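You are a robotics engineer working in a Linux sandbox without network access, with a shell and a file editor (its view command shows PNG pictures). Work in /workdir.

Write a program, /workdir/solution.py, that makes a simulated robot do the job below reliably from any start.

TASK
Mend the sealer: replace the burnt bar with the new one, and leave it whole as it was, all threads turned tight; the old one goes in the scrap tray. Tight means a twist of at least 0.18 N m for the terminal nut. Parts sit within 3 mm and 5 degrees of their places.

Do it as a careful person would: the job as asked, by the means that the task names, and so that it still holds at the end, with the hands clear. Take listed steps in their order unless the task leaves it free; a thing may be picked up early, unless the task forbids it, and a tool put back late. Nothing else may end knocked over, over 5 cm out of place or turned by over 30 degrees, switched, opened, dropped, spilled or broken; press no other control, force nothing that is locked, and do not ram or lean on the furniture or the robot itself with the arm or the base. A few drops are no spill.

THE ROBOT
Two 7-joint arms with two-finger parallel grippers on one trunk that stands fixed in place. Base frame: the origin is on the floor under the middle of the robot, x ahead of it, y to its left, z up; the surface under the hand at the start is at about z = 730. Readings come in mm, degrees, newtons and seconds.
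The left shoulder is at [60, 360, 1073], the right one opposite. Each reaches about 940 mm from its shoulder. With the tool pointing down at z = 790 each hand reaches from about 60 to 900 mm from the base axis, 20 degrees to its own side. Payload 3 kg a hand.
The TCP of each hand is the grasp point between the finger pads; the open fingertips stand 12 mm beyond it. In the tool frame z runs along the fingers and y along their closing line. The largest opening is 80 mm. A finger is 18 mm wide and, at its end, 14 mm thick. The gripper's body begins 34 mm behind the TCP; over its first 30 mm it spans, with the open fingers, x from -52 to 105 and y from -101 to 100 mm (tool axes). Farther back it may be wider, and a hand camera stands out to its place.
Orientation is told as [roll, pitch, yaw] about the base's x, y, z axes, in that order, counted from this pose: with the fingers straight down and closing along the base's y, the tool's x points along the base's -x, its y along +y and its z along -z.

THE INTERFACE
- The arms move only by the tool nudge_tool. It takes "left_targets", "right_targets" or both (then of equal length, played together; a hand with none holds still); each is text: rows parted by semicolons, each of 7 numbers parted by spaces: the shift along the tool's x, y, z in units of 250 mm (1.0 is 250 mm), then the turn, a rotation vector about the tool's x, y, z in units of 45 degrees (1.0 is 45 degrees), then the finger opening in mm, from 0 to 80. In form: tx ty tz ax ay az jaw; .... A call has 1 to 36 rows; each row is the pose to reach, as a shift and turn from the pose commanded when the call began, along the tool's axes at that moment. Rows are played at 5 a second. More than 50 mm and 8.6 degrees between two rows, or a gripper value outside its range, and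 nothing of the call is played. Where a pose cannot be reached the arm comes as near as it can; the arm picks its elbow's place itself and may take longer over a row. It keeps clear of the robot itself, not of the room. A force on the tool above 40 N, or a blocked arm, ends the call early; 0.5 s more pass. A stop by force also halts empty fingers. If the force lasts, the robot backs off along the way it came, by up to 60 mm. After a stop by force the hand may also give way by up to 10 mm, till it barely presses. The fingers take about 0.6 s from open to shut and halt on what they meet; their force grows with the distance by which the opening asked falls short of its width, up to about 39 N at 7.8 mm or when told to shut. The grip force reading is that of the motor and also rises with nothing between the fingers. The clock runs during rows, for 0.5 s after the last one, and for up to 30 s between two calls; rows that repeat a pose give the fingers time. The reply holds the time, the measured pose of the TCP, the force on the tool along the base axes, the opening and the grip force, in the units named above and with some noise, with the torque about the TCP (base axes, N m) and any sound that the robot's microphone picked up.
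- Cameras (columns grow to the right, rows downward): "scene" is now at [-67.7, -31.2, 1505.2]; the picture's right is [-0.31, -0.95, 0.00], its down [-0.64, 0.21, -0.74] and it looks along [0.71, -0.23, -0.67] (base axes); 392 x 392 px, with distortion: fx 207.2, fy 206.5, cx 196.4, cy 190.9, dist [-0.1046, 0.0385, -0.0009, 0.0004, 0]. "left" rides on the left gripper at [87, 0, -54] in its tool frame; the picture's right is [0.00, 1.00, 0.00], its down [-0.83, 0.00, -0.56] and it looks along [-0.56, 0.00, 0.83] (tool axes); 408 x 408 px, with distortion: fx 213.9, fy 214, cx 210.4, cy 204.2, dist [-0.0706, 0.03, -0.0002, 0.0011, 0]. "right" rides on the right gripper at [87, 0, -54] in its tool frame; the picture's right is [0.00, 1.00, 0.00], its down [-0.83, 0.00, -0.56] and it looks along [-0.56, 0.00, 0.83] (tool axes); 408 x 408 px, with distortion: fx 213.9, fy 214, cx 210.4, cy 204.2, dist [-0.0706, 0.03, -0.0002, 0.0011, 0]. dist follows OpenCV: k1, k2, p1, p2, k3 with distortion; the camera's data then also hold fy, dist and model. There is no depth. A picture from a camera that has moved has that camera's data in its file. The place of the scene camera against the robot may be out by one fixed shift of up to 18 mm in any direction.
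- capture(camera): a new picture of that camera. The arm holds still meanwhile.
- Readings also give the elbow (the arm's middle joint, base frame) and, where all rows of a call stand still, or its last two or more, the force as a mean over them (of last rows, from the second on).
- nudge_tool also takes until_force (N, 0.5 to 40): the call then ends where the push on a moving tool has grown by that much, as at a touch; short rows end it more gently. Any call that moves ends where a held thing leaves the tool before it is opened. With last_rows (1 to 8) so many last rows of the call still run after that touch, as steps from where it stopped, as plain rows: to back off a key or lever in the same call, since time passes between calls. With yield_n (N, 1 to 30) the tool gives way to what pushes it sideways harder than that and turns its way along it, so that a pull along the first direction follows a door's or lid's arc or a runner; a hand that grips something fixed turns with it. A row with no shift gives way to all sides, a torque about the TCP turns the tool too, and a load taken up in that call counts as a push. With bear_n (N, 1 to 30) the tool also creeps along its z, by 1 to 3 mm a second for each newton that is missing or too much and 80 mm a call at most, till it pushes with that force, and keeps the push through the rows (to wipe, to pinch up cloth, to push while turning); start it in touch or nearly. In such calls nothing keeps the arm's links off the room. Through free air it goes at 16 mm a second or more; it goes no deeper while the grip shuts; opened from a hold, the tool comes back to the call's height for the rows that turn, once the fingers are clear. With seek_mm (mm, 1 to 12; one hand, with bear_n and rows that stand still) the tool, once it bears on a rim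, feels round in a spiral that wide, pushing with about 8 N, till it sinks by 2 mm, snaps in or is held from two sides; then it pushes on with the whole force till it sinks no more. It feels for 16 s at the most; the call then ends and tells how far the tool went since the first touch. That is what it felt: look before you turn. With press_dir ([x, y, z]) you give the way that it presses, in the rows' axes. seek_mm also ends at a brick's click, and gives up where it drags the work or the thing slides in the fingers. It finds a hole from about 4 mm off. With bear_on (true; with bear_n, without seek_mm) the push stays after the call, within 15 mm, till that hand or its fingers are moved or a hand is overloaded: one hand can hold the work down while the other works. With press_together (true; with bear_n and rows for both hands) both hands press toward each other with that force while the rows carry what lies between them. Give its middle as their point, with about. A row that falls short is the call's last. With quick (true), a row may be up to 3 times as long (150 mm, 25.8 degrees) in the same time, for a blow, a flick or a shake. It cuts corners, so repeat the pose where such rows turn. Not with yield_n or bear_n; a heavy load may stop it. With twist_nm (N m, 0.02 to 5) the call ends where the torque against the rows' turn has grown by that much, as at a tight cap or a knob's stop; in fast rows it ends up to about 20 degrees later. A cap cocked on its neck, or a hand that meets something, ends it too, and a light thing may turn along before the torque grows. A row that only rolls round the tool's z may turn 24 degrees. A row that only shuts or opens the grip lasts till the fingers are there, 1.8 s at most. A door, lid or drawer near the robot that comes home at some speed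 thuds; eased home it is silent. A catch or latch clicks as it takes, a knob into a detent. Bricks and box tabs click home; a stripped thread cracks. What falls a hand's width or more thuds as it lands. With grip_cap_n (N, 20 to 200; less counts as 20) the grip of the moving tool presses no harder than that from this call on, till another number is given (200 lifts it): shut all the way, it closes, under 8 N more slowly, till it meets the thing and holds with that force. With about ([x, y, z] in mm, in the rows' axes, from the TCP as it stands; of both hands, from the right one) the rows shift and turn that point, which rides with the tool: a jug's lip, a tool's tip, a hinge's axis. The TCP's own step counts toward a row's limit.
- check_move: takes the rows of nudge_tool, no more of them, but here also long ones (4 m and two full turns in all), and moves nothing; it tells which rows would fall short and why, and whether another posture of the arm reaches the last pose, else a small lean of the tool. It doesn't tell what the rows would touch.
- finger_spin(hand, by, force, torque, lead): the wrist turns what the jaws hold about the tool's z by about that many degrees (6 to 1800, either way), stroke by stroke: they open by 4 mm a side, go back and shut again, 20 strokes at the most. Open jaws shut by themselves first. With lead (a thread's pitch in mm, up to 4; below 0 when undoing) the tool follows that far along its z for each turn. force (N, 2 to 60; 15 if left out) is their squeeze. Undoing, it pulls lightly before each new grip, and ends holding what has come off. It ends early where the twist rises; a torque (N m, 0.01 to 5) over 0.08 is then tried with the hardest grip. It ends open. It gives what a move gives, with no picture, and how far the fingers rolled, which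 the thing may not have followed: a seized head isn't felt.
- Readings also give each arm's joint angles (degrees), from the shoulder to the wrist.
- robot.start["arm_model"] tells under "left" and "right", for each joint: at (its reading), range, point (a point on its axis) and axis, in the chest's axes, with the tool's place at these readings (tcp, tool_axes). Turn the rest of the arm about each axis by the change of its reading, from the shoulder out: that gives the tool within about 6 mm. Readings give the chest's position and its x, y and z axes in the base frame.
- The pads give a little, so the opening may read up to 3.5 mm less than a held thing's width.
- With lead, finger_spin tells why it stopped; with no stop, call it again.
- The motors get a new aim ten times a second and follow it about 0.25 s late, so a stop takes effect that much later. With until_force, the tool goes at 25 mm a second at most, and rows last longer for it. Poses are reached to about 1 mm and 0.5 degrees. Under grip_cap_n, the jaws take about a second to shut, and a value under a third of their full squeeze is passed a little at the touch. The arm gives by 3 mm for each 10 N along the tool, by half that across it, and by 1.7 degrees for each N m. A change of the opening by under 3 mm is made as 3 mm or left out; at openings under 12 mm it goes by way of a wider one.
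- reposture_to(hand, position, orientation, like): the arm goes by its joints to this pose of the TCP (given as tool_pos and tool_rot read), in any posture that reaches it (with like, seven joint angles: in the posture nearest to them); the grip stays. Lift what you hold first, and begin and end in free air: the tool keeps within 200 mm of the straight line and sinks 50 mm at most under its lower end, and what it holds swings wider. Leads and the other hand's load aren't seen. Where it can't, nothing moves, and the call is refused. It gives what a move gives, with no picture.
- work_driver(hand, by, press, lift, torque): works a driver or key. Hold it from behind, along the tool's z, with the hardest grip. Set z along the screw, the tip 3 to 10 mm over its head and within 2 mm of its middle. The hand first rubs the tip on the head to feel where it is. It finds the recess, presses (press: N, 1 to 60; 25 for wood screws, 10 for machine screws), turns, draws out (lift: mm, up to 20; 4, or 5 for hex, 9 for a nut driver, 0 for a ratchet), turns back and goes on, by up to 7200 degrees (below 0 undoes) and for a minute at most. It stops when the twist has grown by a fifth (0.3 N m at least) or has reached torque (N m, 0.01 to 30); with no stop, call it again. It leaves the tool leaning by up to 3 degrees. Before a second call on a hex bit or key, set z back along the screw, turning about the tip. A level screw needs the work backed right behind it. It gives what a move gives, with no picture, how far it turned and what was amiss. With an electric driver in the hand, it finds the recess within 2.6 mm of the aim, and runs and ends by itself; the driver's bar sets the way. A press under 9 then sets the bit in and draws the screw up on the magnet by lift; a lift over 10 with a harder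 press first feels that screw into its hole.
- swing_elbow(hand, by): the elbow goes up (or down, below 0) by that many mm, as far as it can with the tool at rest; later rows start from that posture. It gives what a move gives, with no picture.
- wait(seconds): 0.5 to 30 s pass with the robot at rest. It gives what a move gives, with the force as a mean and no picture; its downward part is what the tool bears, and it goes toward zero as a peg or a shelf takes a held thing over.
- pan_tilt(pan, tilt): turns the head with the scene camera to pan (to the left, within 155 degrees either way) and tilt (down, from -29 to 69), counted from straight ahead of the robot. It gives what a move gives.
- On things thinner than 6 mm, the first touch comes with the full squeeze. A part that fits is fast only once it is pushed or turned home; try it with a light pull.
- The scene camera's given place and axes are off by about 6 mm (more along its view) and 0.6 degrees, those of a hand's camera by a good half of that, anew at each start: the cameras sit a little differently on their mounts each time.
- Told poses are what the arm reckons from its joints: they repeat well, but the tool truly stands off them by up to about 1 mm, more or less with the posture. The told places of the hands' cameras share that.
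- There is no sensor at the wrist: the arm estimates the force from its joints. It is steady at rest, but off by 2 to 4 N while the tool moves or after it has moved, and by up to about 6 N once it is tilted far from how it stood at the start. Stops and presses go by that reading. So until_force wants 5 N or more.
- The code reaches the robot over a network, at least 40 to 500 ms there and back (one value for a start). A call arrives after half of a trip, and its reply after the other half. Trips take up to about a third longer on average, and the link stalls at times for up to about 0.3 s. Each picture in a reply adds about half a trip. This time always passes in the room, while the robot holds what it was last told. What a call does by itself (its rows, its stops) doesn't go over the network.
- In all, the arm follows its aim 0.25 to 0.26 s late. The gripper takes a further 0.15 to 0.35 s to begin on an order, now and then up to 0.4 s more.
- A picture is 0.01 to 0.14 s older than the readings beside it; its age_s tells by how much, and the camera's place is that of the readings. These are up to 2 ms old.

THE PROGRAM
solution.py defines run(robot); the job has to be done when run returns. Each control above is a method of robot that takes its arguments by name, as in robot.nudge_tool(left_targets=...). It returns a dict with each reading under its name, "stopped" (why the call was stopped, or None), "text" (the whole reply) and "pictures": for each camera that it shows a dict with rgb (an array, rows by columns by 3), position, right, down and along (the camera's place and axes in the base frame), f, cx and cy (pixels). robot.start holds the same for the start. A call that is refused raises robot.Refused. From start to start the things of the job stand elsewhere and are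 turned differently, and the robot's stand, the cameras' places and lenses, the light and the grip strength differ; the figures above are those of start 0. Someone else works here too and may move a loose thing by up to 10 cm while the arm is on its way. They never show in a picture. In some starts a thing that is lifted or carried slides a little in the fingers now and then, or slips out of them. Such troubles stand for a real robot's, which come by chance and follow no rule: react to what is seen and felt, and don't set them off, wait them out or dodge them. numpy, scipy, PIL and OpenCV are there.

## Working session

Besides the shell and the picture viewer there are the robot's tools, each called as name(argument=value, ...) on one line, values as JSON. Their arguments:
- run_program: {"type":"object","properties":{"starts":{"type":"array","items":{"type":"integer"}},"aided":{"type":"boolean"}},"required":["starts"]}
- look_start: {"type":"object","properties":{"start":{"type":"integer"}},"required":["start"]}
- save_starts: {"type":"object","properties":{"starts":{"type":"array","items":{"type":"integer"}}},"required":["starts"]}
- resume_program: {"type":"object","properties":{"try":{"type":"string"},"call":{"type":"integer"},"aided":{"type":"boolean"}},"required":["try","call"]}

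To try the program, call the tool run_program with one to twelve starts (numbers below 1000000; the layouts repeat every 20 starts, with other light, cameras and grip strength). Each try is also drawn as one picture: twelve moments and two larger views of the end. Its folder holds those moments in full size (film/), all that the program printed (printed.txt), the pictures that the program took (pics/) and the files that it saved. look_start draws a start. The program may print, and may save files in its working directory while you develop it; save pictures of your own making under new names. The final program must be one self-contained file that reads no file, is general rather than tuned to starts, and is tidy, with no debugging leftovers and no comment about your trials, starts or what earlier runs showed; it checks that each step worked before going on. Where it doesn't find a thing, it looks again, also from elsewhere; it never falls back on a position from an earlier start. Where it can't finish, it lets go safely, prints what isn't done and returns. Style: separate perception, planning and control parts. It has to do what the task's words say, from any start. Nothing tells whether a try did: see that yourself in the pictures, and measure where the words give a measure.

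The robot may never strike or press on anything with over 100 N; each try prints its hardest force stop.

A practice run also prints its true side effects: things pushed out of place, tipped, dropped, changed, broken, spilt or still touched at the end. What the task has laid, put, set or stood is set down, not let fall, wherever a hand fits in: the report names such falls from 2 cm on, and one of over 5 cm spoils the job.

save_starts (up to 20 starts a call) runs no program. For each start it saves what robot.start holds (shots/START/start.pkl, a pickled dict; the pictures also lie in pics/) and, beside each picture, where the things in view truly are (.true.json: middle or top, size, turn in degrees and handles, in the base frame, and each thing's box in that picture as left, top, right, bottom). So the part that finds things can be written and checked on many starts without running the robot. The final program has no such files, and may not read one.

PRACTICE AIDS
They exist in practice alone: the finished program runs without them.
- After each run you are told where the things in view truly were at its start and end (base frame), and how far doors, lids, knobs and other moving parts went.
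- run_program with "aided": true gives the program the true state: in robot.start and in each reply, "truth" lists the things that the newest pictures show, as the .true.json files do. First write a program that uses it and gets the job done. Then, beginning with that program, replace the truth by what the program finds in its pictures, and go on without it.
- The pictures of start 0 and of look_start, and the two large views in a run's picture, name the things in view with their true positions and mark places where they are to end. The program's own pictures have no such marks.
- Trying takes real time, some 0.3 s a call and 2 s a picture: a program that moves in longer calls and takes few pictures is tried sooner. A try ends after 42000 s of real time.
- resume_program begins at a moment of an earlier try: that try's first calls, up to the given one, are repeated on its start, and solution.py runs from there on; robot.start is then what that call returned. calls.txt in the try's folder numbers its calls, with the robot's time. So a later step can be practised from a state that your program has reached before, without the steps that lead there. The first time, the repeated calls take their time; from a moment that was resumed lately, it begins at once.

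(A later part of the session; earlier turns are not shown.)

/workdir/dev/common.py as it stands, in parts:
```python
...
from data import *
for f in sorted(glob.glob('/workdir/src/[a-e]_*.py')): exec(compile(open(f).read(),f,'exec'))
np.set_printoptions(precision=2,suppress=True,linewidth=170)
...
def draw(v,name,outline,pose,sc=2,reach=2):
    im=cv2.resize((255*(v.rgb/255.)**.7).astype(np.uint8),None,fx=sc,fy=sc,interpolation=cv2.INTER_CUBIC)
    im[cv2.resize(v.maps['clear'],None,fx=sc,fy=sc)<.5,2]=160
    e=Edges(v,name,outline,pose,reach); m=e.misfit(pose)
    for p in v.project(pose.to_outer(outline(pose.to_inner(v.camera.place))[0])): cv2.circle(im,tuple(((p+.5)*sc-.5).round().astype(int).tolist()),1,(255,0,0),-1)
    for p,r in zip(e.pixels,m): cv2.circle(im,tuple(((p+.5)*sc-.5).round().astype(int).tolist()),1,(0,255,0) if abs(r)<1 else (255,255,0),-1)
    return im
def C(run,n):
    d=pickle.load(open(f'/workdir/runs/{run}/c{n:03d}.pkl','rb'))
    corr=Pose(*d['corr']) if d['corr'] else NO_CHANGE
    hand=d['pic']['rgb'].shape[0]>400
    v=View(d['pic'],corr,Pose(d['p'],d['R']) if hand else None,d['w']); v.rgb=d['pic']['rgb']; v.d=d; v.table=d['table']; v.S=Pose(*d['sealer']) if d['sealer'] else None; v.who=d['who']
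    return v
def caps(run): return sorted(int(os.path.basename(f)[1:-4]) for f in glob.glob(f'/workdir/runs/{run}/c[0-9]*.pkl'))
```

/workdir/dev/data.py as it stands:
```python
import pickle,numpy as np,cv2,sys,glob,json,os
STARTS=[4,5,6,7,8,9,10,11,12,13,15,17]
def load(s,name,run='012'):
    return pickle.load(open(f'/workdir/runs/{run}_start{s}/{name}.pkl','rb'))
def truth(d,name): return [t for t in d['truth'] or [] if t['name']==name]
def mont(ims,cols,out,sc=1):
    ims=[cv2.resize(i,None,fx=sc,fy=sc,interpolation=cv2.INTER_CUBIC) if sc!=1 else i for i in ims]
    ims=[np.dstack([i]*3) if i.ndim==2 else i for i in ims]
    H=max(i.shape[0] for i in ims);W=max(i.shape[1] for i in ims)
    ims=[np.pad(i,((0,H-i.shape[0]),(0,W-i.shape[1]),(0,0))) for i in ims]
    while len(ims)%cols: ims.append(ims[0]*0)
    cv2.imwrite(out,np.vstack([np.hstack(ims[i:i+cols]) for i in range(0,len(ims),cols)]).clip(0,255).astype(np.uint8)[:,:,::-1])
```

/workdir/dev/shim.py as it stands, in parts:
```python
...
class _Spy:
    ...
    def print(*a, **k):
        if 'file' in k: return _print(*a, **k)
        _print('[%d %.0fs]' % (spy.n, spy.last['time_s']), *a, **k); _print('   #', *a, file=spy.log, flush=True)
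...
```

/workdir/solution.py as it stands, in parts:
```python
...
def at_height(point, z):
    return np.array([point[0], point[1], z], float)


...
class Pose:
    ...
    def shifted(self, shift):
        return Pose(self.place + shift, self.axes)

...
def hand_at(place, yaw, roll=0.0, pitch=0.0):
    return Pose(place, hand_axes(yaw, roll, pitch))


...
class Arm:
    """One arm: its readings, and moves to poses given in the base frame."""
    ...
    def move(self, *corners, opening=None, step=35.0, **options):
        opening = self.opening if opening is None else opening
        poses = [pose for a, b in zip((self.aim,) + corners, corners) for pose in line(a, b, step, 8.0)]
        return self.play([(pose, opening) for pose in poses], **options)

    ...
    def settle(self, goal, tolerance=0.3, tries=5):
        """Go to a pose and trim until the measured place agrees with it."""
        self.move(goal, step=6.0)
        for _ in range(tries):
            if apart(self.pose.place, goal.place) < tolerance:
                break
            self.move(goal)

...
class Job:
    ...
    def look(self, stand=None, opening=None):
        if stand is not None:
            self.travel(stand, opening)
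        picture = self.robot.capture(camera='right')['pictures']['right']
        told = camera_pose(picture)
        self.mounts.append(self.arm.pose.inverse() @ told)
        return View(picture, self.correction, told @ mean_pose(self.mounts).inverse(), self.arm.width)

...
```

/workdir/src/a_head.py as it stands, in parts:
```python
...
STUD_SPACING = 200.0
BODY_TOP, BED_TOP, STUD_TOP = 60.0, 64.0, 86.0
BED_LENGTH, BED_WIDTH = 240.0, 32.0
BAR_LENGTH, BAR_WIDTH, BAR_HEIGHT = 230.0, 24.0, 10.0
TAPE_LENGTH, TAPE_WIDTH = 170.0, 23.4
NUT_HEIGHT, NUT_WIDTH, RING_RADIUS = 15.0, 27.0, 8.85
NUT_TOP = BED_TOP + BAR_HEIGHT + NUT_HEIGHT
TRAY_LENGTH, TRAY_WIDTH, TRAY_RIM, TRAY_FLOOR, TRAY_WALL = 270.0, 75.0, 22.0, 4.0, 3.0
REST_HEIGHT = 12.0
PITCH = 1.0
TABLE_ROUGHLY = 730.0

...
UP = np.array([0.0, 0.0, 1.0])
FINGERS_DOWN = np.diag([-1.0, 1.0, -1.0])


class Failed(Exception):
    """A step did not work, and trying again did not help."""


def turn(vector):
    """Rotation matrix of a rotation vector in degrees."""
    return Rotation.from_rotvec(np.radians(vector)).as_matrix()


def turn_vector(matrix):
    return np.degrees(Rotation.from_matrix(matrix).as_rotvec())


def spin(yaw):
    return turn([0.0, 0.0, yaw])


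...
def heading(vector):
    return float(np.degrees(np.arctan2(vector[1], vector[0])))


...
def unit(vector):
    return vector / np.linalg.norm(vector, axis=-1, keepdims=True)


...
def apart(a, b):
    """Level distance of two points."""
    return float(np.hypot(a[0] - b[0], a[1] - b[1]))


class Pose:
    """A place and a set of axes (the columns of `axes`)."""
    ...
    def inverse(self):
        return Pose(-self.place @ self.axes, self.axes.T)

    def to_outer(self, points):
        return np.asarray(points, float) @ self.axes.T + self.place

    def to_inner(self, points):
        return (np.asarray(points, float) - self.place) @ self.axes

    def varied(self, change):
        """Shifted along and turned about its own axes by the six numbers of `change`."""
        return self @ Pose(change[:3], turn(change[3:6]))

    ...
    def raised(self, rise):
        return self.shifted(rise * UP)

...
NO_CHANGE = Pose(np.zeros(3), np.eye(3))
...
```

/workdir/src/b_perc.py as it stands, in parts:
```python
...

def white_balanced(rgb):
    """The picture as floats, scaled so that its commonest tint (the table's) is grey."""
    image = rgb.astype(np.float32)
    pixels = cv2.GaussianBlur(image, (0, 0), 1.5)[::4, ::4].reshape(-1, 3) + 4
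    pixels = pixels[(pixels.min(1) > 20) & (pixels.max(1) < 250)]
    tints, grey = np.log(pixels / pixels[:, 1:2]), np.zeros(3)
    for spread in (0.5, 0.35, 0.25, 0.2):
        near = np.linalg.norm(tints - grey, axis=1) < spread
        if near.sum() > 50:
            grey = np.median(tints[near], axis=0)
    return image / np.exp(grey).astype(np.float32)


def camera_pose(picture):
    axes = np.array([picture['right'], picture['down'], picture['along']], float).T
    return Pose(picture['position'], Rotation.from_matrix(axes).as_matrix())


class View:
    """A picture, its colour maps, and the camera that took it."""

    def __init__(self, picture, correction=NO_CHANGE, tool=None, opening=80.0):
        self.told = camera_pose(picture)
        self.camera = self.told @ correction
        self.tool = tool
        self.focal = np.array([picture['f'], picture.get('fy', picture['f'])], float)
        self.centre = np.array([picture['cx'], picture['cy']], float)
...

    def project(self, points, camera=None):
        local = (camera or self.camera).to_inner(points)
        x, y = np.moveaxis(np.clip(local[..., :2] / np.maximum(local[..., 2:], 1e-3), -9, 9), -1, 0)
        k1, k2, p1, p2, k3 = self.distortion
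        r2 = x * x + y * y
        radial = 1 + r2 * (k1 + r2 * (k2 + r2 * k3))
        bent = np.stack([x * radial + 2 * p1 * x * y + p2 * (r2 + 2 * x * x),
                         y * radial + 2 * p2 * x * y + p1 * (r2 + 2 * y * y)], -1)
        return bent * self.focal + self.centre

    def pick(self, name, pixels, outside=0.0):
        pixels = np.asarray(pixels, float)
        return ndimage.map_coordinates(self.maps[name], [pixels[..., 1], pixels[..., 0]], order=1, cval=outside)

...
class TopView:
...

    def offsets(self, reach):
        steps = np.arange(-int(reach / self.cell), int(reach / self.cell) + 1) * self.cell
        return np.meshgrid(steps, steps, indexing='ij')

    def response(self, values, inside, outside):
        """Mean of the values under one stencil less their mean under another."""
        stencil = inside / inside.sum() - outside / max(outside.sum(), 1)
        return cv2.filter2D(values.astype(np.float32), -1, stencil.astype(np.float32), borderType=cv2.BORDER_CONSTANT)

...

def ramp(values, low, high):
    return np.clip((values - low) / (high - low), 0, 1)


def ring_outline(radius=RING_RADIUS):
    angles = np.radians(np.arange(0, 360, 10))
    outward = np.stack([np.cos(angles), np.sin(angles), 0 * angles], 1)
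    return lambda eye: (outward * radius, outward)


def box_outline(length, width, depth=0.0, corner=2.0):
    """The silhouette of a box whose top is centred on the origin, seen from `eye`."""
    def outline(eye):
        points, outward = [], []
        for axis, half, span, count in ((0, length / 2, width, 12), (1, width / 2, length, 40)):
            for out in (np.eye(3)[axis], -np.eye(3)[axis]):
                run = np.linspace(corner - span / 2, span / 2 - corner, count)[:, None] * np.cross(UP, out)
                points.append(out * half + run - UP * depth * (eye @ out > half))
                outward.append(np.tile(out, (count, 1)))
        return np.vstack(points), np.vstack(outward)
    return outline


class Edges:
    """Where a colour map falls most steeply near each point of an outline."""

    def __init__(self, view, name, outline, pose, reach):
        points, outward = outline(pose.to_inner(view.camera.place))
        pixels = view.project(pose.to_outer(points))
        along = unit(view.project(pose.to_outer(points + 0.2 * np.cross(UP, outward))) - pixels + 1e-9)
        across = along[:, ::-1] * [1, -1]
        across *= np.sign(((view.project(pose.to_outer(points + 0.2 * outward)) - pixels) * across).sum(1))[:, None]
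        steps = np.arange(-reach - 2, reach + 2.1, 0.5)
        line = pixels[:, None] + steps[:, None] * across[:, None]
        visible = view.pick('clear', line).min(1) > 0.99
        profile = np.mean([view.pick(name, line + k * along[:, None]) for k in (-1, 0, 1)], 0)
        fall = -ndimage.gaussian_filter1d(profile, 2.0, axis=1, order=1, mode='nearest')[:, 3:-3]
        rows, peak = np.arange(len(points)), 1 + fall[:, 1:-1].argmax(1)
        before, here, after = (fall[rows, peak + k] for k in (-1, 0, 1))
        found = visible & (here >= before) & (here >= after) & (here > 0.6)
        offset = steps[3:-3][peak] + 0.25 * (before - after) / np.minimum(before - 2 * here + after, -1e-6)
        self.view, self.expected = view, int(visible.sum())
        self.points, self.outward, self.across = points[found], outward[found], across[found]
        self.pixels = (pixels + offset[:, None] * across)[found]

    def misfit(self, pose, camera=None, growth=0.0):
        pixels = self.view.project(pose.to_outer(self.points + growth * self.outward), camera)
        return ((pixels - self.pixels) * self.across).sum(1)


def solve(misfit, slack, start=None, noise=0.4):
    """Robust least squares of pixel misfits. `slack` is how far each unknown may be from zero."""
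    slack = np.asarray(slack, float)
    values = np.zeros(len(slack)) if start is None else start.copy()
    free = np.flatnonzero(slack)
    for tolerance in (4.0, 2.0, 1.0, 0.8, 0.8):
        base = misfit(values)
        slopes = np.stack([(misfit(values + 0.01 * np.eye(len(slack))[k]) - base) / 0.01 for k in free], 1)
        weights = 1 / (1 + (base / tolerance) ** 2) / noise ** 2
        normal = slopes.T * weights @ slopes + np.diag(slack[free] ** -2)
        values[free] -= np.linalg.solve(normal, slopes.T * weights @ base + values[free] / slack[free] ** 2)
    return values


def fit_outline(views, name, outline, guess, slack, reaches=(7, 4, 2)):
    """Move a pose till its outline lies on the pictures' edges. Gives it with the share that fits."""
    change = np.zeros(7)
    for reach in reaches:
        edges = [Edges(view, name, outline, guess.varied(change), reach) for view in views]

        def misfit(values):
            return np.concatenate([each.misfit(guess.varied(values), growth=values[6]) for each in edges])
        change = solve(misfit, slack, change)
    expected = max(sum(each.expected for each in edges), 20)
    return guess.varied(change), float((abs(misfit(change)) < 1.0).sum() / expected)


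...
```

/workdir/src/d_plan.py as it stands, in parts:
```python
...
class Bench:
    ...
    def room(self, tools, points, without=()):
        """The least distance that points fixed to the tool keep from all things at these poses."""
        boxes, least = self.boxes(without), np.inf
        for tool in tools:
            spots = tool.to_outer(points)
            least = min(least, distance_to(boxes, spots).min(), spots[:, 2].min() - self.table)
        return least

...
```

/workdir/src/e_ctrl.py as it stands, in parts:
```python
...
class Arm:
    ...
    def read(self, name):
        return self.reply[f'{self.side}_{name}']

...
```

View /workdir/v/a.png

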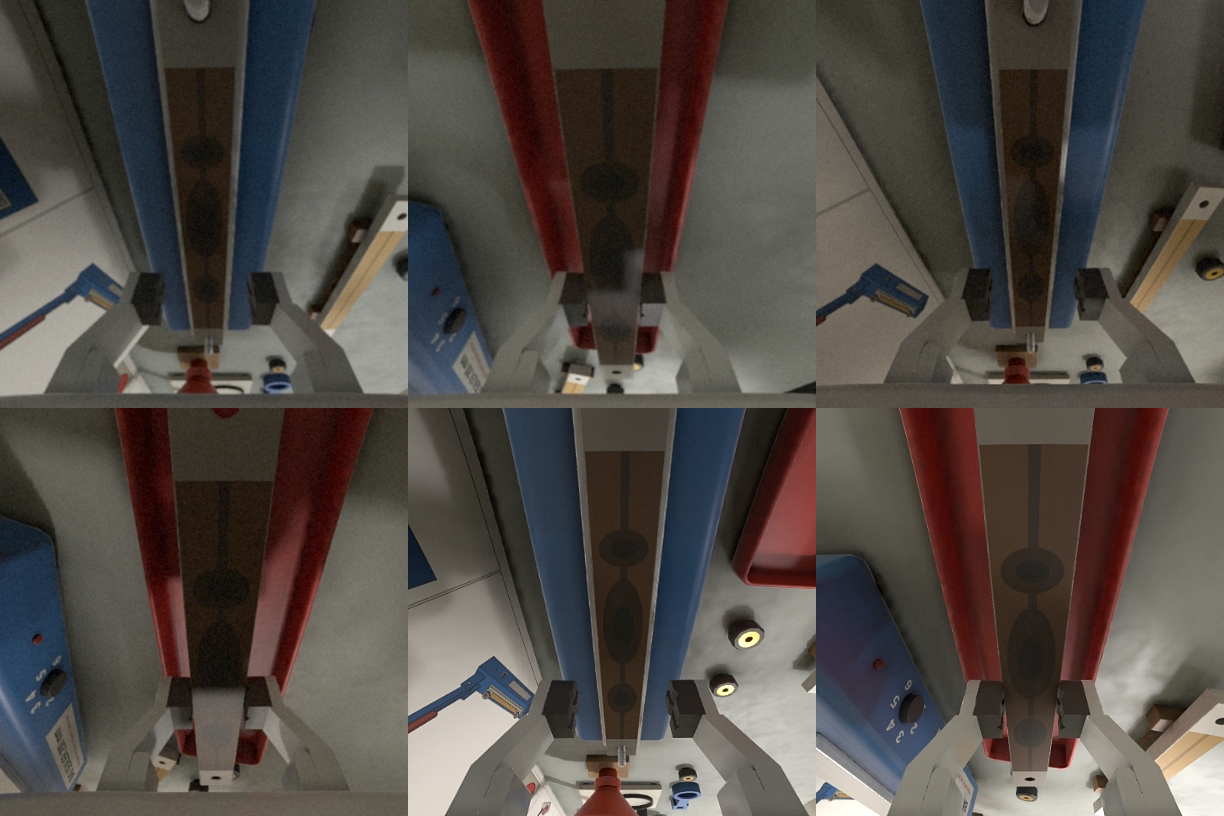

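```bash
cd /workdir && cp -r src src_v1 && python3 - <<'E'
import re
p='src/a_head.py'; s=open(p).read()
s=s.replace('''class Failed(Exception):
    """A step did not work, and trying again did not help."""
''','''OLD_BAR, NEW_BAR, NUTS = 'burnt bar', 'new bar', ('inner nut', 'outer nut')


class Setback(Exception):
    """A step went wrong in a way that a fresh look and another try may mend."""


class Failed(Exception):
    """The job cannot go on."""
''').replace('''FINGERS_DOWN = np.diag([-1.0, 1.0, -1.0])


OLD_BAR''','''FINGERS_DOWN = np.diag([-1.0, 1.0, -1.0])
OLD_BAR''')
s=s.replace("PITCH = 1.0\n","PITCH, THREAD_LENGTH = 1.0, 5.6\n")
open(p,'w').write(s)

p='src/b_perc.py'; s=open(p).read()
a=s.index('class View:'); b=s.index('    def project(')
s=s[:a]+'''def ramp(values, low, high):
    return np.clip((values - low) / (high - low), 0, 1)


def colour_maps(rgb, clear):
    """Colour differences, whose steps mark edges, and each pixel's likeness (0 to 1) to the things."""
    colour = white_balanced(rgb)
    warm = colour[..., 0] - colour[..., 2]
    logs = np.log(cv2.GaussianBlur(colour, (0, 0), 0.8) + 4)
    red, yellow, blue = logs[..., 0] - logs[..., 1], logs[..., 1] - logs[..., 2], logs[..., 2] - logs[..., 0]
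    light = logs.mean(2) - np.median(logs.mean(2)[clear > 0])
    burnt = ramp(light, -0.3, -0.9) * ramp(red, 0.6, 0.4) * ramp(blue, 0.3, 0.1)
    return {'warm': warm, 'tan': np.maximum(warm, 0), 'unblue': np.minimum(warm, 0),
            'ruddy': colour[..., 0] - colour[..., 1], 'sooty': 60 * burnt, 'light': light, 'clear': clear,
            'brass': ramp(yellow, 0.3, 0.8) * ramp(red, 0.8, 0.55),
            'sealer': ramp(blue, 0.3, 0.7), 'tray': ramp(red, 0.5, 0.9), OLD_BAR: burnt,
            NEW_BAR: ramp(yellow, 0.15, 0.35) * ramp(red, 0.55, 0.4) * ramp(light, -0.7, -0.1)}


class View:
    """A picture, its colour maps, and the camera that took it."""

    def __init__(self, picture, correction=NO_CHANGE, tool=None, opening=80.0):
        self.told = camera_pose(picture)
        self.camera = self.told @ correction
        self.tool = tool
        self.focal = np.array([picture['f'], picture.get('fy', picture['f'])], float)
        self.centre = np.array([picture['cx'], picture['cy']], float)
        self.distortion = np.array(picture.get('dist', np.zeros(5)), float)
        rgb = np.asarray(picture['rgb'])
        self.maps = colour_maps(rgb, np.ones(rgb.shape[:2], np.float32))
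        if tool is not None:
            gap = opening / 2
            for side in (-1, 1):
                self.hide(tool.to_outer([(x, side * y, z) for x in (-12, 12) for y, z in
                                         ((gap, 14), (gap + 17, 14), (gap, -14), (gap + 5, -40), (gap + 45, -40))]))
            self.maps['clear'][int(self.project(tool.to_outer([[30.0, 0.0, -34.0]]))[0, 1]):] = 0

    def hide(self, points):
        """Take no notice of what a body round these points covers."""
        cv2.fillConvexPoly(self.maps['clear'], cv2.convexHull(self.project(points).astype(np.int32)), 0)

'''+s[b:]
s=s.replace('''        x, y = np.moveaxis(np.clip(local[..., :2] / np.maximum(local[..., 2:], 1e-3), -9, 9), -1, 0)
''','''        x, y = np.moveaxis(np.clip(local[..., :2] / np.maximum(local[..., 2:], 1e-3), -2.5, 2.5), -1, 0)
''')
a=s.index('    def pick('); b=s.index('    def offsets(')
s=s[:a]+'''    def pick(self, name, pixels):
        pixels = np.asarray(pixels, float)
        return ndimage.map_coordinates(self.maps[name], [pixels[..., 1], pixels[..., 0]], order=1)

    def shows(self, pixels):
        return self.pick('clear', pixels) > 0.99


def mean_map(views, name, points):
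    """A map's mean, over the views that show them, at points of the room. Zero where none does."""
    total, count = 0.0, 0
    for view in views:
        pixels = view.project(points)
        shown = view.shows(pixels)
        total, count = total + shown * view.pick(name, pixels), count + shown
    return total / np.maximum(count, 1)


class TopView:
    """One map of several views, as it falls on the level plane at height z."""

    def __init__(self, views, name, z, around, reach, cell):
        steps = np.arange(-reach, reach + cell / 2, cell)
        self.cell = cell
        self.points = np.stack(np.meshgrid(around[0] + steps, around[1] + steps, [z], indexing='ij'), -1)[:, :, 0]
        self.values = mean_map(views, name, self.points).astype(np.float32)

'''+s[b:]
a=s.index('    def response('); b=s.index('def ring_outline')
s=s[:a]+'''    def response(self, inside, outside):
        """Mean of the values under one stencil less their mean under another."""
        stencil = (inside / inside.sum() - outside / outside.sum()).astype(np.float32)
        return cv2.filter2D(self.values, -1, stencil, borderType=cv2.BORDER_CONSTANT)

    def best_box(self, length, width, yaws, margin, sign=1):
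        """Score and pose of the box that holds most of the values and has least of them round it."""
        x, y = self.offsets(length / 2 + width / 2 + margin)
        best = (-np.inf, None)
        for yaw in yaws:
            c, s = np.cos(np.radians(yaw)), np.sin(np.radians(yaw))
            beyond = np.maximum(abs(x * c + y * s) - length / 2, abs(y * c - x * s) - width / 2)
            score = sign * self.response(beyond <= 0, (beyond > 0) & (beyond < margin))
            peak = np.unravel_index(np.argmax(score), score.shape)
            if score[peak] > best[0]:
                best = (float(score[peak]), Pose(self.points[peak], spin(yaw)))
        return best

    def spots(self, radius, gap, least):
        """Scores and places of the discs that stand out from their surroundings, clearest first."""
        distance = np.hypot(*self.offsets(radius + gap + 5))
        score = self.response(distance < radius, (distance > radius + gap) & (distance < radius + gap + 5))
        peaks = (score == ndimage.maximum_filter(score, int(2.5 * radius / self.cell))) & (score > least)
        return sorted(zip(score[peaks], self.points[peaks]), key=lambda spot: -spot[0])


'''+s[b:]
a=s.index('class Edges'); b=s.index('def solve')
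s=s[:a]+'''class Edges:
    """Where a colour map falls most steeply near each point of an outline."""

    def __init__(self, view, name, outline, pose, reach):
        points, outward = outline(pose.to_inner(view.camera.place))
        pixels = view.project(pose.to_outer(points))
        along = unit(view.project(pose.to_outer(points + 0.2 * np.cross(UP, outward))) - pixels + 1e-9)
        across = along[:, ::-1] * [1, -1]
        scale = ((view.project(pose.to_outer(points + 0.2 * outward)) - pixels) * across).sum(1)
        across *= np.sign(scale)[:, None]
        steps = np.arange(-reach - 2, reach + 2.1, 0.5)
        line = pixels[:, None] + steps[:, None] * across[:, None]
        shown = view.shows(line)
        profile = np.mean([view.pick(name, line + k * along[:, None]) for k in (-1, 0, 1)], 0)
        fall = -ndimage.gaussian_filter1d(profile, 2.0, axis=1, order=1, mode='nearest')
        fall = np.where(ndimage.minimum_filter1d(shown, 7, axis=1), fall, -np.inf)[:, 3:-3]
        rows, peak = np.arange(len(points)), 1 + fall[:, 1:-1].argmax(1)
        before, here, after = (fall[rows, peak + k] for k in (-1, 0, 1))
        visible = shown[:, abs(steps) <= 4].all(1)
        found = visible & (here >= before) & (here >= after) & (here > 0.6) & np.isfinite(before + after)
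        before, here, after = before[found], here[found], after[found]
        offset = steps[3:-3][peak[found]] + 0.25 * (before - after) / np.minimum(before - 2 * here + after, -1e-6)
        self.view, self.points, self.outward, self.across = view, points[found], outward[found], across[found]
        self.pixels = pixels[found] + offset[:, None] * self.across
        telling = outward[:, :2] ** 2 * abs(scale)[:, None]
        self.telling, self.expected = telling[found], telling[visible].sum(0)

    def misfit(self, pose, camera=None, growth=0.0):
        pixels = self.view.project(pose.to_outer(self.points + growth * self.outward), camera)
        return ((pixels - self.pixels) * self.across).sum(1)


def fitting_share(edges, misfits):
    """How much of an outline lies on its edges: of its ends or of its sides, whichever is less."""
    telling = np.vstack([each.telling for each in edges])
    return float(np.min(telling[abs(misfits) < 1.2].sum(0) / np.maximum(sum(each.expected for each in edges), 0.3)))


'''+s[b:]
a=s.index('    expected = max(')
s=s[:a]+'''    return guess.varied(change), fitting_share(edges, misfit(change))
'''
open(p,'w').write(s)
E
cat > src/c_find.py <<'E'


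def find_rings(view, z, around, reach):
    """Centres of the nuts' brass rings that show on the plane at height z, clearest first."""
    return [place for _, place in TopView([view], 'brass', z, around, reach, 1.5).spots(RING_RADIUS, 2, 0.3)]


def fit_ring(view, centre, height_slack):
    pose, share = fit_outline([view], 'warm', ring_outline(), Pose(centre, np.eye(3)), [5, 5, height_slack, 0, 0, 0, 0.2])
    return pose.place if share > 0.6 else None


def sight_ring(view, near, reach=45.0):
    """The edges of the brass ring that shows nearest to a point, or None."""
    for centre in sorted(find_rings(view, near[2], near, reach), key=lambda centre: apart(centre, near)):
        centre = fit_ring(view, centre, 6)
        if centre is not None:
            return Edges(view, 'warm', ring_outline(), Pose(centre, np.eye(3)), 2)
    return None


def locate_ring(views, near, reach=30.0):
    """The centre of a level ring that two or more views show near a point, or None."""
    edges = [each for each in (sight_ring(view, near, reach) for view in views) if each]

    def misfit(values):
        return np.concatenate([each.misfit(Pose(near + values[:3], np.eye(3)), growth=values[3]) for each in edges])
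    if len(edges) < 2:
        return None
    slack = [20, 20, 20, 0.3]
    values = solve(misfit, slack, solve(misfit, slack))
    return near + values[:3] if fitting_share(edges, misfit(values)) > 0.6 else None


def calibrate(sightings, centres):
    """Adjust the hand camera's mount and the nuts' centres together, so that all sightings agree.

    A sighting is the number of a nut and the edges of its ring in one picture. Gives the correction
    of the mount, the centres, and the share of the edges that fit.
    """
    def moved(values, k):
        return centres[k] + [values[7 + 2 * k], values[8 + 2 * k], 0]

    def misfit(values):
        return np.concatenate([edges.misfit(Pose(moved(values, k), np.eye(3)), edges.view.told.varied(values), values[6])
                               for k, edges in sightings])
    slack = [5, 5, 8, 0.5, 0.5, 0.5, 0.3] + [20] * 2 * len(centres)
    values = solve(misfit, slack, solve(misfit, slack))
    return NO_CHANGE.varied(values), [moved(values, k) for k in range(len(centres))], np.mean(abs(misfit(values)) < 1)


def sealer_between(inner, outer):
    """The sealer's frame: on the middle of its bed, x from the hinge toward the free end."""
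    return Pose((inner + outer) / 2 - (NUT_TOP - BED_TOP) * UP, spin(heading(outer - inner)))


def find_blue(view, table, around, reach):
    """Middle of the biggest blue thing of a sealer's size, or None."""
    top = TopView([view], 'sealer', table + BODY_TOP / 2, around, reach, 4.0)
    score, pose = top.best_box(330, 100, range(0, 180, 15), 30)
    return pose.place if score > 0.2 else None


def find_sealer_by_nuts(view, table, around):
    """The sealer's frame from two rings at the studs' spacing that have its blue body under them."""
    flanks = [(x, y, -4) for x in range(-100, 101, 20) for y in (-30, 30)]
    hinge = [(x, y, -4) for x in (-145, -160, -175) for y in (-30, 30)]
    best = (0.8, None)
    for inner, outer in itertools.permutations(find_rings(view, table + NUT_TOP, around, 320), 2):
        if abs(apart(inner, outer) - STUD_SPACING) < 14:
            frame = sealer_between(inner, outer)
            score = sum(np.mean(mean_map([view], 'sealer', frame.to_outer(points)) > 0.5) for points in (flanks, hinge))
            best = max(best, (score, frame), key=lambda pair: pair[0])
    return best[1]


def fit_bed(views, guess, reaches=(7, 4, 2)):
    return fit_outline(views, 'unblue', box_outline(BED_LENGTH, BED_WIDTH, BED_TOP - BODY_TOP), guess,
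                       [4, 4, 0, 0, 0, 2, 0.5], reaches)


def find_sealer_by_bed(views, last):
    """The sealer's rough frame from the grey bed on its blue body, looked for round its last frame."""
    top = TopView(views, 'sealer', last.place[2], last.place, 280, 2.0)
    score, pose = top.best_box(BED_LENGTH, BED_WIDTH, last.yaw + np.arange(-30, 31, 2), 14, sign=-1)
    return pose if score > 0.35 else None


def fit_tray(views, guess):
    """The scrap tray's frame, on the middle of its rim, or None if it isn't near the guess."""
    pose, share = fit_outline(views, 'ruddy', box_outline(TRAY_LENGTH, TRAY_WIDTH, TRAY_RIM, corner=10), guess,
                              [10, 10, 0, 0, 0, 4, 1], (10, 5, 3))
    log('tray', pose.place, pose.yaw, share)  #dbg
    return pose if share > 0.4 else None


def find_tray(views, table, around, reach):
    top = TopView(views, 'tray', table + TRAY_RIM / 2, around, reach, 3.0)
    score, guess = top.best_box(TRAY_LENGTH, TRAY_WIDTH + 8, range(0, 180, 4), 15)
    log('tray score', score)  #dbg
    return fit_tray(views, guess.raised(TRAY_RIM / 2)) if score > 0.3 else None


def fit_tape(views, name, guess, slack, reaches=(7, 4, 2)):
    """A bar's frame, on the middle of its taped face, and the share of the tape's outline that fits."""
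    return fit_outline(views, 'tan' if name == NEW_BAR else 'sooty', box_outline(TAPE_LENGTH, TAPE_WIDTH), guess,
                       list(slack) + [0.1], reaches)


def find_bar(views, name, table, around, reach):
    """The frame of a bar that lies or leans with its tape up, or None."""
    guesses = [TopView(views, name, table + height, around, reach, 2.5).best_box(TAPE_LENGTH, BAR_WIDTH, range(0, 180, 3), 10)
               for height in (12, 26, 48, 72, 92)]
    fits = [fit_tape(views, name, guess, [10, 10, 15, 5, 12, 5], (10, 7, 4, 2))
            for score, guess in sorted(guesses, key=lambda pair: -pair[0])[:3] if score > 0.25]
    pose, share = max(fits, key=lambda fit: fit[1], default=(None, 0))
    log('bar', name, np.array([g[0] for g in guesses]), pose and (pose.place, pose.yaw, pose.tilt), share)  #dbg
    return pose if share > 0.5 else None
E
cat > /tmp/b1.py <<'E'
exec(open('/workdir/dev/common.py').read())
for run in ('014_start0','015_start1','015_start3','015_start13'):
    g=None
    for n in caps(run):
        v=C(run,n)
        if 'bar_in_hand' in v.who:
            g=g or Pose([-32 if run in('015_start1','015_start3') else 0,0,1],turn([9 if run=='015_start1' else 0,0,0]).T@FINGERS_DOWN if 0 else FINGERS_DOWN@turn([9 if run=='015_start1' else 0,0,0]))
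            f,sh=fit_tape([v],NEW_BAR,v.tool@g,[4,1,3,3,4,1],(24,10,4,2)); ih=v.tool.inverse()@f; g=ih
            print(run,n,ih.place,turn_vector(FINGERS_DOWN@ih.axes),round(sh,2))
    L=[n for n in caps(run) if 'measure_sealer' in C(run,n).who]
    for a,b in zip(L[::2],L[1::2]):
        vs=[C(run,a),C(run,b)]; f,sh=fit_bed(vs,vs[0].S); print('   bed',f.place[:2],round(f.yaw,2),round(sh,2))
E
sed -i 's/^for f in sorted(glob/log=lambda *a: None\nfor f in sorted(glob/; s#\[a-e\]_#[a-d]_#' dev/common.py; python3 /tmp/b1.py
```

```text
014_start0 110 [0.19 0.1  1.62] [-0.45  0.09  0.25] 1.0
014_start0 112 [-0.08 -0.1   2.46] [-0.77  0.59  0.24] 1.0
014_start0 117 [-0.04  0.25  2.57] [-1.17  0.53  0.21] 1.0
   bed [ 687.72 -144.43] 90.14 0.8
   bed [ 687.64 -145.08] 89.97 0.55
   bed [ 687.72 -144.83] 90.1 0.54
   bed [ 687.35 -144.61] 90.15 0.54
015_start1 100 [-33.37  -1.01   1.92] [9.52 0.22 0.32] 1.0
015_start1 102 [-33.82  -0.82   2.16] [9.55 0.41 0.32] 1.0
015_start1 105 [-33.42  -0.74   2.17] [9.52 0.63 0.23] 1.0
   bed [ 686.92 -145.32] 89.93 0.45
   bed [ 687.13 -145.55] 89.99 0.62
   bed [ 686.99 -145.59] 89.98 0.72
   bed [ 686.97 -145.43] 89.99 0.61
015_start3 99 [-32.71   0.14   4.83] [3.13 0.47 0.34] 1.0
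015_start3 101 [-32.84   0.12   4.56] [3.15 0.39 0.42] 1.0
015_start3 104 [-32.55   0.18   4.68] [3.33 0.67 0.29] 1.0
015_start3 106 [-32.08  -0.44   4.53] [3.21 0.7  0.06] 1.0
015_start3 109 [-32.03   0.39   4.7 ] [2.68 0.36 0.28] 1.0
   bed [ 636.8  -244.07] 90.19 0.59
   bed [ 636.83 -244.38] 90.15 0.46
   bed [ 637.03 -242.63] 90.11 0.41
   bed [ 636.62 -243.78] 90.14 0.2
015_start13 98 [ 0.77 -0.29  0.99] [ 0.35  0.21 -0.17] 1.0
015_start13 100 [-6.05 -0.2   1.92] [0.46 0.66 0.01] 0.07
015_start13 106 [-7.51  0.09  2.2 ] [0.27 1.07 0.07] 0.08
015_start13 115 [-6.88  0.26  2.49] [0.18 1.6  0.05] 0.08
015_start13 120 [-7.09  0.08  2.55] [0.35 1.91 0.  ] 0.08
015_start13 124 [-7.67  0.18  2.5 ] [-0.    2.26  0.01] 0.07
015_start13 128 [-8.75  0.06  2.31] [0.11 2.7  0.07] 0.07
   bed [ 688.2  -144.97] 90.05 0.85
   bed [ 688.12 -145.02] 90.14 0.86
```

```bash
cd /workdir && cat > /tmp/b2.py <<'E'
exec(open('/workdir/dev/common.py').read())
v=C('015_start13',100); g=v.tool@Pose([0.77,-0.29,0.99],FINGERS_DOWN@turn([.35,.21,-.17]))
ch=np.zeros(7)
for reach in (24,10,4,2):
    e=Edges(v,'tan',box_outline(TAPE_LENGTH,TAPE_WIDTH),g.varied(ch),reach); m=e.misfit(g.varied(ch))
    print(reach,'ends+',m[e.outward[:,0]>.5].round(0),'ends-',m[e.outward[:,0]<-.5].round(0)); print('  side',m[e.outward[:,1]>.5].round(1)[::2],m[e.outward[:,1]<-.5].round(1)[::2])
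    ch=solve(lambda x:e.misfit(g.varied(x),growth=x[6]),[4,1,3,3,4,1,.1],ch); print(ch)
E
python3 /tmp/b2.py
```

```text
24 ends+ [-1. -1. -1. -1. -1. -1. -1. -1. -1. -1. -1. -1.] ends- [5. 4. 4. 4. 5. 5. 5. 5. 5. 5. 5. 5.]
  side [0.3 0.2 0.3 0.3 0.2 0.2 0.3 0.9 0.8 0.9 1.  1.  1.1 1.1] [-0.2 -0.1  0.1  0.1  0.2  0.4  0.4  0.5  0.9  0.9  1.2 -6.6 -8.1]
[ 0.43 -0.01  0.54  0.05  0.15  0.11 -0.3 ]
10 ends+ [0. 0. 0. 0. 0. 0. 0. 0. 0. 0. 0. 0.] ends- [2. 2. 2. 2. 2. 2. 2. 2. 2. 2. 2. 2.]
  side [0.8 0.5 0.6 0.7 0.6 0.6 0.6 1.1 1.2 1.2 1.3 1.3 1.4] [ 1.6  1.4  1.3  1.3  1.1  1.1  1.1  0.6  0.9  0.9  1.1 -7.  -8.5]
[ 0.43  0.    0.56  0.07  0.16  0.12 -0.31]
4 ends+ [0. 0. 0. 0. 0. 0. 0. 0. 0. 0. 0. 0.] ends- [2. 2. 2. 2. 2. 2. 2. 2. 2. 2. 2. 2.]
  side [0.8 0.6 0.7 0.7 0.7 0.6 0.7 1.2 1.2 1.3 1.4 1.3 1.4] [1.7 1.4 1.4 1.3 1.1 1.1 1.1 0.6 0.9 0.9 1.1 1.6 1.9]
[ 0.4   0.03  0.7   0.03  0.24  0.15 -0.37]
2 ends+ [0. 0. 0. 0. 0. 0. 0. 0. 0. 0. 0. 0.] ends- []
  side [0.9 0.7 0.8 0.8 0.8 0.8 0.8 1.4 1.4 1.5 1.6 1.6 1.7] [2.  1.7 1.6 1.5 1.3 1.2 1.2 0.7 0.7 0.9 1.1 1.6]
[ 6.82  0.11 -0.91  0.1   0.46  0.17 -0.06]
```

```bash
cd /workdir && python3 - <<'E'
p='src/b_perc.py'; s=open(p).read()
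s=s.replace('''    def misfit(self, pose, camera=None, growth=0.0):
        pixels = self.view.project(pose.to_outer(self.points + growth * self.outward), camera)
        return ((pixels - self.pixels) * self.across).sum(1)
''','''    def misfit(self, pose, bleed=0.0, camera=None):
        """Pixels by which the outline at a pose, widened by the colours' bleed, misses the edges."""
        pixels = self.view.project(pose.to_outer(self.points), camera)
        return ((pixels - self.pixels) * self.across).sum(1) + bleed
''')
s=s.replace("self.view, self.points, self.outward, self.across = view, points[found], outward[found], across[found]","self.view, self.points, self.across = view, points[found], across[found]")
s=s.replace("each.misfit(guess.varied(values), growth=values[6])","each.misfit(guess.varied(values), values[6])")
s=s.replace("change = solve(misfit, slack, change)","change = solve(misfit, [*slack, BLEED], change)")
s=s.replace("reaches=(7, 4, 2)","reaches=(7, 4, 3)")
s=s.replace("def white_balanced","BLEED = 0.4\n\n\ndef white_balanced")
open(p,'w').write(s)
p='src/c_find.py'; s=open(p).read()
s=s.replace("[5, 5, height_slack, 0, 0, 0, 0.2]","[5, 5, height_slack, 0, 0, 0]").replace("growth=values[3]","values[3]").replace("[20, 20, 20, 0.3]","[20, 20, 20, BLEED]")
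s=s.replace("edges.view.told.varied(values), values[6])","values[6], edges.view.told.varied(values))").replace("0.5, 0.5, 0.5, 0.3]","0.5, 0.5, 0.5, BLEED]")
s=s.replace("[4, 4, 0, 0, 0, 2, 0.5]","[4, 4, 0, 0, 0, 2]").replace("[10, 10, 0, 0, 0, 4, 1]","[10, 10, 0, 0, 0, 4]").replace("list(slack) + [0.1]","slack").replace("(7, 4, 2)","(7, 4, 3)").replace("(10, 7, 4, 2)","(10, 7, 4, 3)")
s=s.replace("Pose(centre, np.eye(3)), 2)","Pose(centre, np.eye(3)), 3)")
open(p,'w').write(s)
E
sed -i 's/(24,10,4,2)/(24,10,4,3)/' /tmp/b1.py; python3 /tmp/b1.py | awk '{printf "%s%s", $0, (NR%2?"   |  ":"\n")}'
```

```text
014_start0 110 [0.2  0.1  1.56] [-0.44  0.06  0.25] 1.0   |  014_start0 112 [-0.08 -0.09  2.41] [-0.75  0.56  0.24] 1.0
014_start0 117 [-0.04  0.25  2.56] [-1.16  0.53  0.22] 1.0   |     bed [ 687.73 -144.38] 90.13 0.77
   bed [ 687.64 -144.74] 89.98 0.5   |     bed [ 687.71 -144.63] 90.11 0.5
   bed [ 687.35 -144.46] 90.15 0.75   |  015_start1 100 [-33.25  -0.98   1.59] [9.58 0.11 0.35] 1.0
015_start1 102 [-33.77  -0.8    2.13] [9.57 0.43 0.32] 1.0   |  015_start1 105 [-33.41  -0.74   2.16] [9.53 0.63 0.24] 1.0
   bed [ 686.92 -145.07] 89.93 0.44   |     bed [ 687.12 -145.31] 90.0 0.51
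   bed [ 686.98 -145.43] 89.98 0.51   |     bed [ 686.97 -145.26] 89.99 0.44
015_start3 99 [-32.56   0.11   4.45] [3.11 0.33 0.33] 1.0   |  015_start3 101 [-32.82   0.12   4.53] [3.15 0.38 0.42] 1.0
015_start3 104 [-32.54   0.18   4.65] [3.33 0.66 0.29] 1.0   |  015_start3 106 [-32.08  -0.44   4.53] [3.21 0.71 0.06] 1.0
015_start3 109 [-32.03   0.39   4.68] [2.68 0.35 0.28] 1.0   |     bed [ 636.83 -243.78] 90.18 0.52
   bed [ 636.83 -244.14] 90.14 0.53   |     bed [ 636.96 -242.95] 90.17 0.4
   bed [ 636.6  -243.52] 90.19 0.55   |  015_start13 98 [ 0.67 -0.29  1.14] [ 0.41 -0.02 -0.18] 1.0
015_start13 100 [ 0.2  -0.21  0.56] [-0.23  0.11 -0.01] 0.99   |  015_start13 106 [-0.1   0.02  0.48] [0.27 0.4  0.04] 1.0
015_start13 115 [0.31 0.2  0.78] [0.13 0.97 0.01] 0.99   |  015_start13 120 [0.54 0.03 0.72] [ 0.29  1.24 -0.03] 1.0
015_start13 124 [0.27 0.12 0.57] [-0.    1.57 -0.02] 1.0   |  015_start13 128 [-0.44 -0.01  0.26] [0.08 1.98 0.03] 1.0
   bed [ 688.22 -144.98] 90.05 0.81   |     bed [ 688.12 -145.07] 90.13 0.96
```

```bash
cd /workdir && cat > /tmp/b3.py <<'E'
exec(open('/workdir/dev/common.py').read())
ims=[]
for run,idx in (('015_start1',(0,1,2,3,4,5)),('014_start0',(2,3,4,5,6,7))):
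    L=[n for n in caps(run) if 'measure_sealer' in C(run,n).who]
    for i in idx[::2]:
        vs=[C(run,L[i]),C(run,L[i+1])]; f,sh=fit_bed(vs,vs[0].S)
        for v in vs: ims.append(draw(v,'unblue',box_outline(BED_LENGTH,BED_WIDTH,4),f,3,3)[0:330,450:810])
mont(ims,4,'v/a.png')
E
python3 /tmp/b3.py
```

```text
(no output)
```

View /workdir/v/a.png

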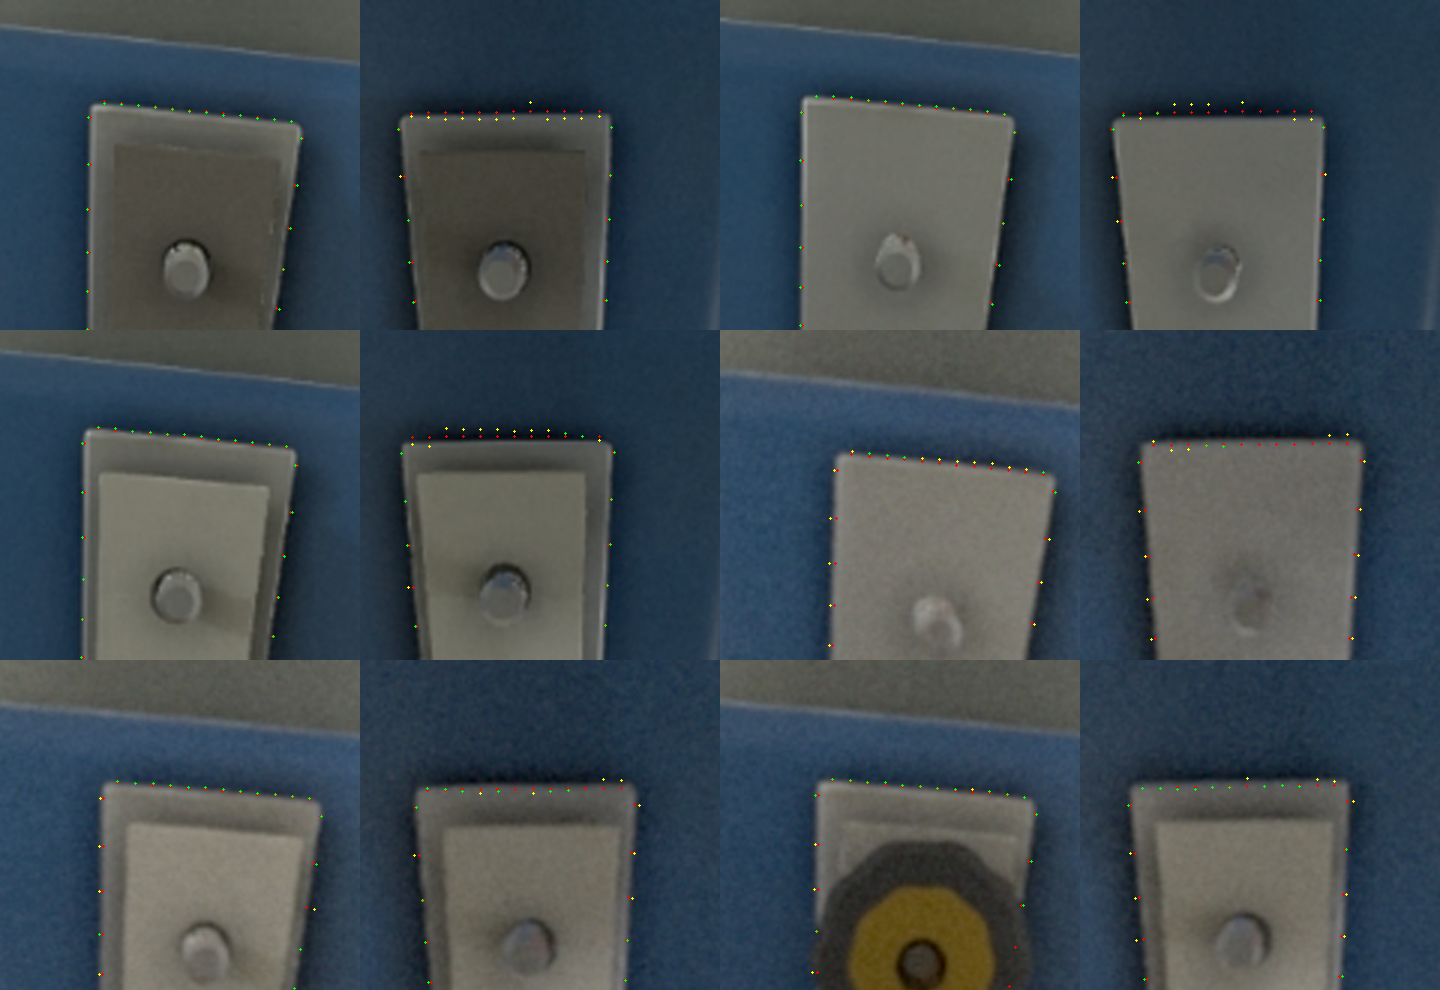

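```bash
cd /workdir && python3 - <<'E'
p='src/b_perc.py'; s=open(p).read()
s=s.replace("'unblue': np.minimum(warm, 0),","'unblue': np.minimum(warm, 0), 'red': colour[..., 0],")
open(p,'w').write(s)
p='src/c_find.py'; s=open(p).read()
a=s.index('def fit_bed'); b=s.index('def find_sealer_by_bed')
s=s[:a]+'''def fit_bed(views, guess):
    """The sealer's frame from the outline of its grey bed, first by colour and then by brightness, or None."""
    outline, slack = box_outline(BED_LENGTH, BED_WIDTH, BED_TOP - BODY_TOP), [4, 4, 0, 0, 0, 2]
    rough, coloured = fit_outline(views, 'unblue', outline, guess, slack, (12, 6))
    frame, share = fit_outline(views, 'red', outline, rough, slack, (3, 3))
    log('bed', (frame.place - guess.place)[:2], frame.yaw - guess.yaw, frame.place, coloured, share)  #dbg
    return frame if share > 0.5 and coloured > 0.2 else None


'''+s[b:]
open(p,'w').write(s)
E
cat > /tmp/b4.py <<'E'
exec(open('/workdir/dev/common.py').read())
log=lambda *a: print(*[round(x,2) if isinstance(x,float) else x for x in a[1:]])
for run in ('014_start0','015_start1','015_start3','015_start13'):
    L=[n for n in caps(run) if 'measure_sealer' in C(run,n).who]; S=C(run,L[0]).S; print(run)
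    for a,b in zip(L[::2],L[1::2]):
        vs=[C(run,a),C(run,b)]; fit_bed(vs,S)
E
python3 /tmp/b4.py
```

```text
014_start0
[-0.34  0.3 ] 0.12 [ 687.63 -144.81  794.4 ] 0.69 0.83
[-0.5   0.24] -0.06 [ 687.47 -144.88  794.4 ] 0.5 0.94
[-0.39  0.24] 0.07 [ 687.59 -144.87  794.4 ] 0.5 0.89
[-0.75  0.33] 0.11 [ 687.22 -144.79  794.4 ] 0.61 0.9
015_start1
[-0.7   0.22] 0.04 [ 686.83 -145.03  794.5 ] 0.44 0.88
[-0.6   0.23] 0.1 [ 686.93 -145.02  794.5 ] 0.56 0.87
[-0.68  0.08] 0.1 [ 686.84 -145.16  794.5 ] 0.51 0.88
[-0.71  0.42] 0.1 [ 686.81 -144.82  794.5 ] 0.44 0.57
015_start3
[-0.55 -0.04] 0.17 [ 636.65 -243.73  794.1 ] 0.51 0.9
[-0.58 -0.21] 0.09 [ 636.63 -243.9   794.1 ] 0.52 0.98
[-0.5  -0.15] 0.07 [ 636.71 -243.84  794.1 ] 0.14 0.57
[-1.35  0.03] 0.15 [ 635.85 -243.65  794.1 ] 0.54 0.82
015_start13
[-0.36  0.28] 0.11 [ 688.17 -145.35  794.5 ] 0.66 0.91
[-0.57  0.23] 0.15 [ 687.96 -145.4   794.5 ] 0.96 0.93
```

```bash
cd /workdir && cat > /tmp/x_seek.py <<'E'

def _experiment(robot):
    arm = Arm(robot, 'right'); job = Job(robot); job.arm = arm
    p0 = arm.pose; tip = hand_at([687.3, -45.5, 830.9], 0)
    def ring():
        v = job.look(); c = find_rings(v, v.tool.place[2], v.tool.place, 15)[0]
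        return v.project(fit_ring([v], c, 3)[0])
    print(p0.place, ring())
    for dx, dy in ((2, 0), (0, 2.5), (-3, 0), (2, -2), (-1.2, 0.8)):
        arm.opening = 0.0
        arm.settle(tip.shifted([dx, dy, 1.5])); t0 = arm.reply['time_s']
        r = robot.nudge_tool(right_targets='0 0 0 0 0 0 0; 0 0 0 0 0 0 0', bear_n=8, seek_mm=4); arm.reply = r; arm.aim = arm.pose
        x = [l[:150] for l in r['text'].split('\n') if l and not l.startswith(('time_s', 'left_', 'right_', 'chest', 'head', 'right j', 'left j'))]
        print(dx, dy, arm.pose.place - tip.place, round(r['time_s'] - t0, 1), arm.read('force'), x, ring())
        arm.move(Pose(at_height(arm.pose.place, 838), arm.aim.axes), step=3)
E
cat src_v1/[a-f]_*.py dev/shim.py /tmp/x_seek.py > solution.py
```

```text
(no output)
```

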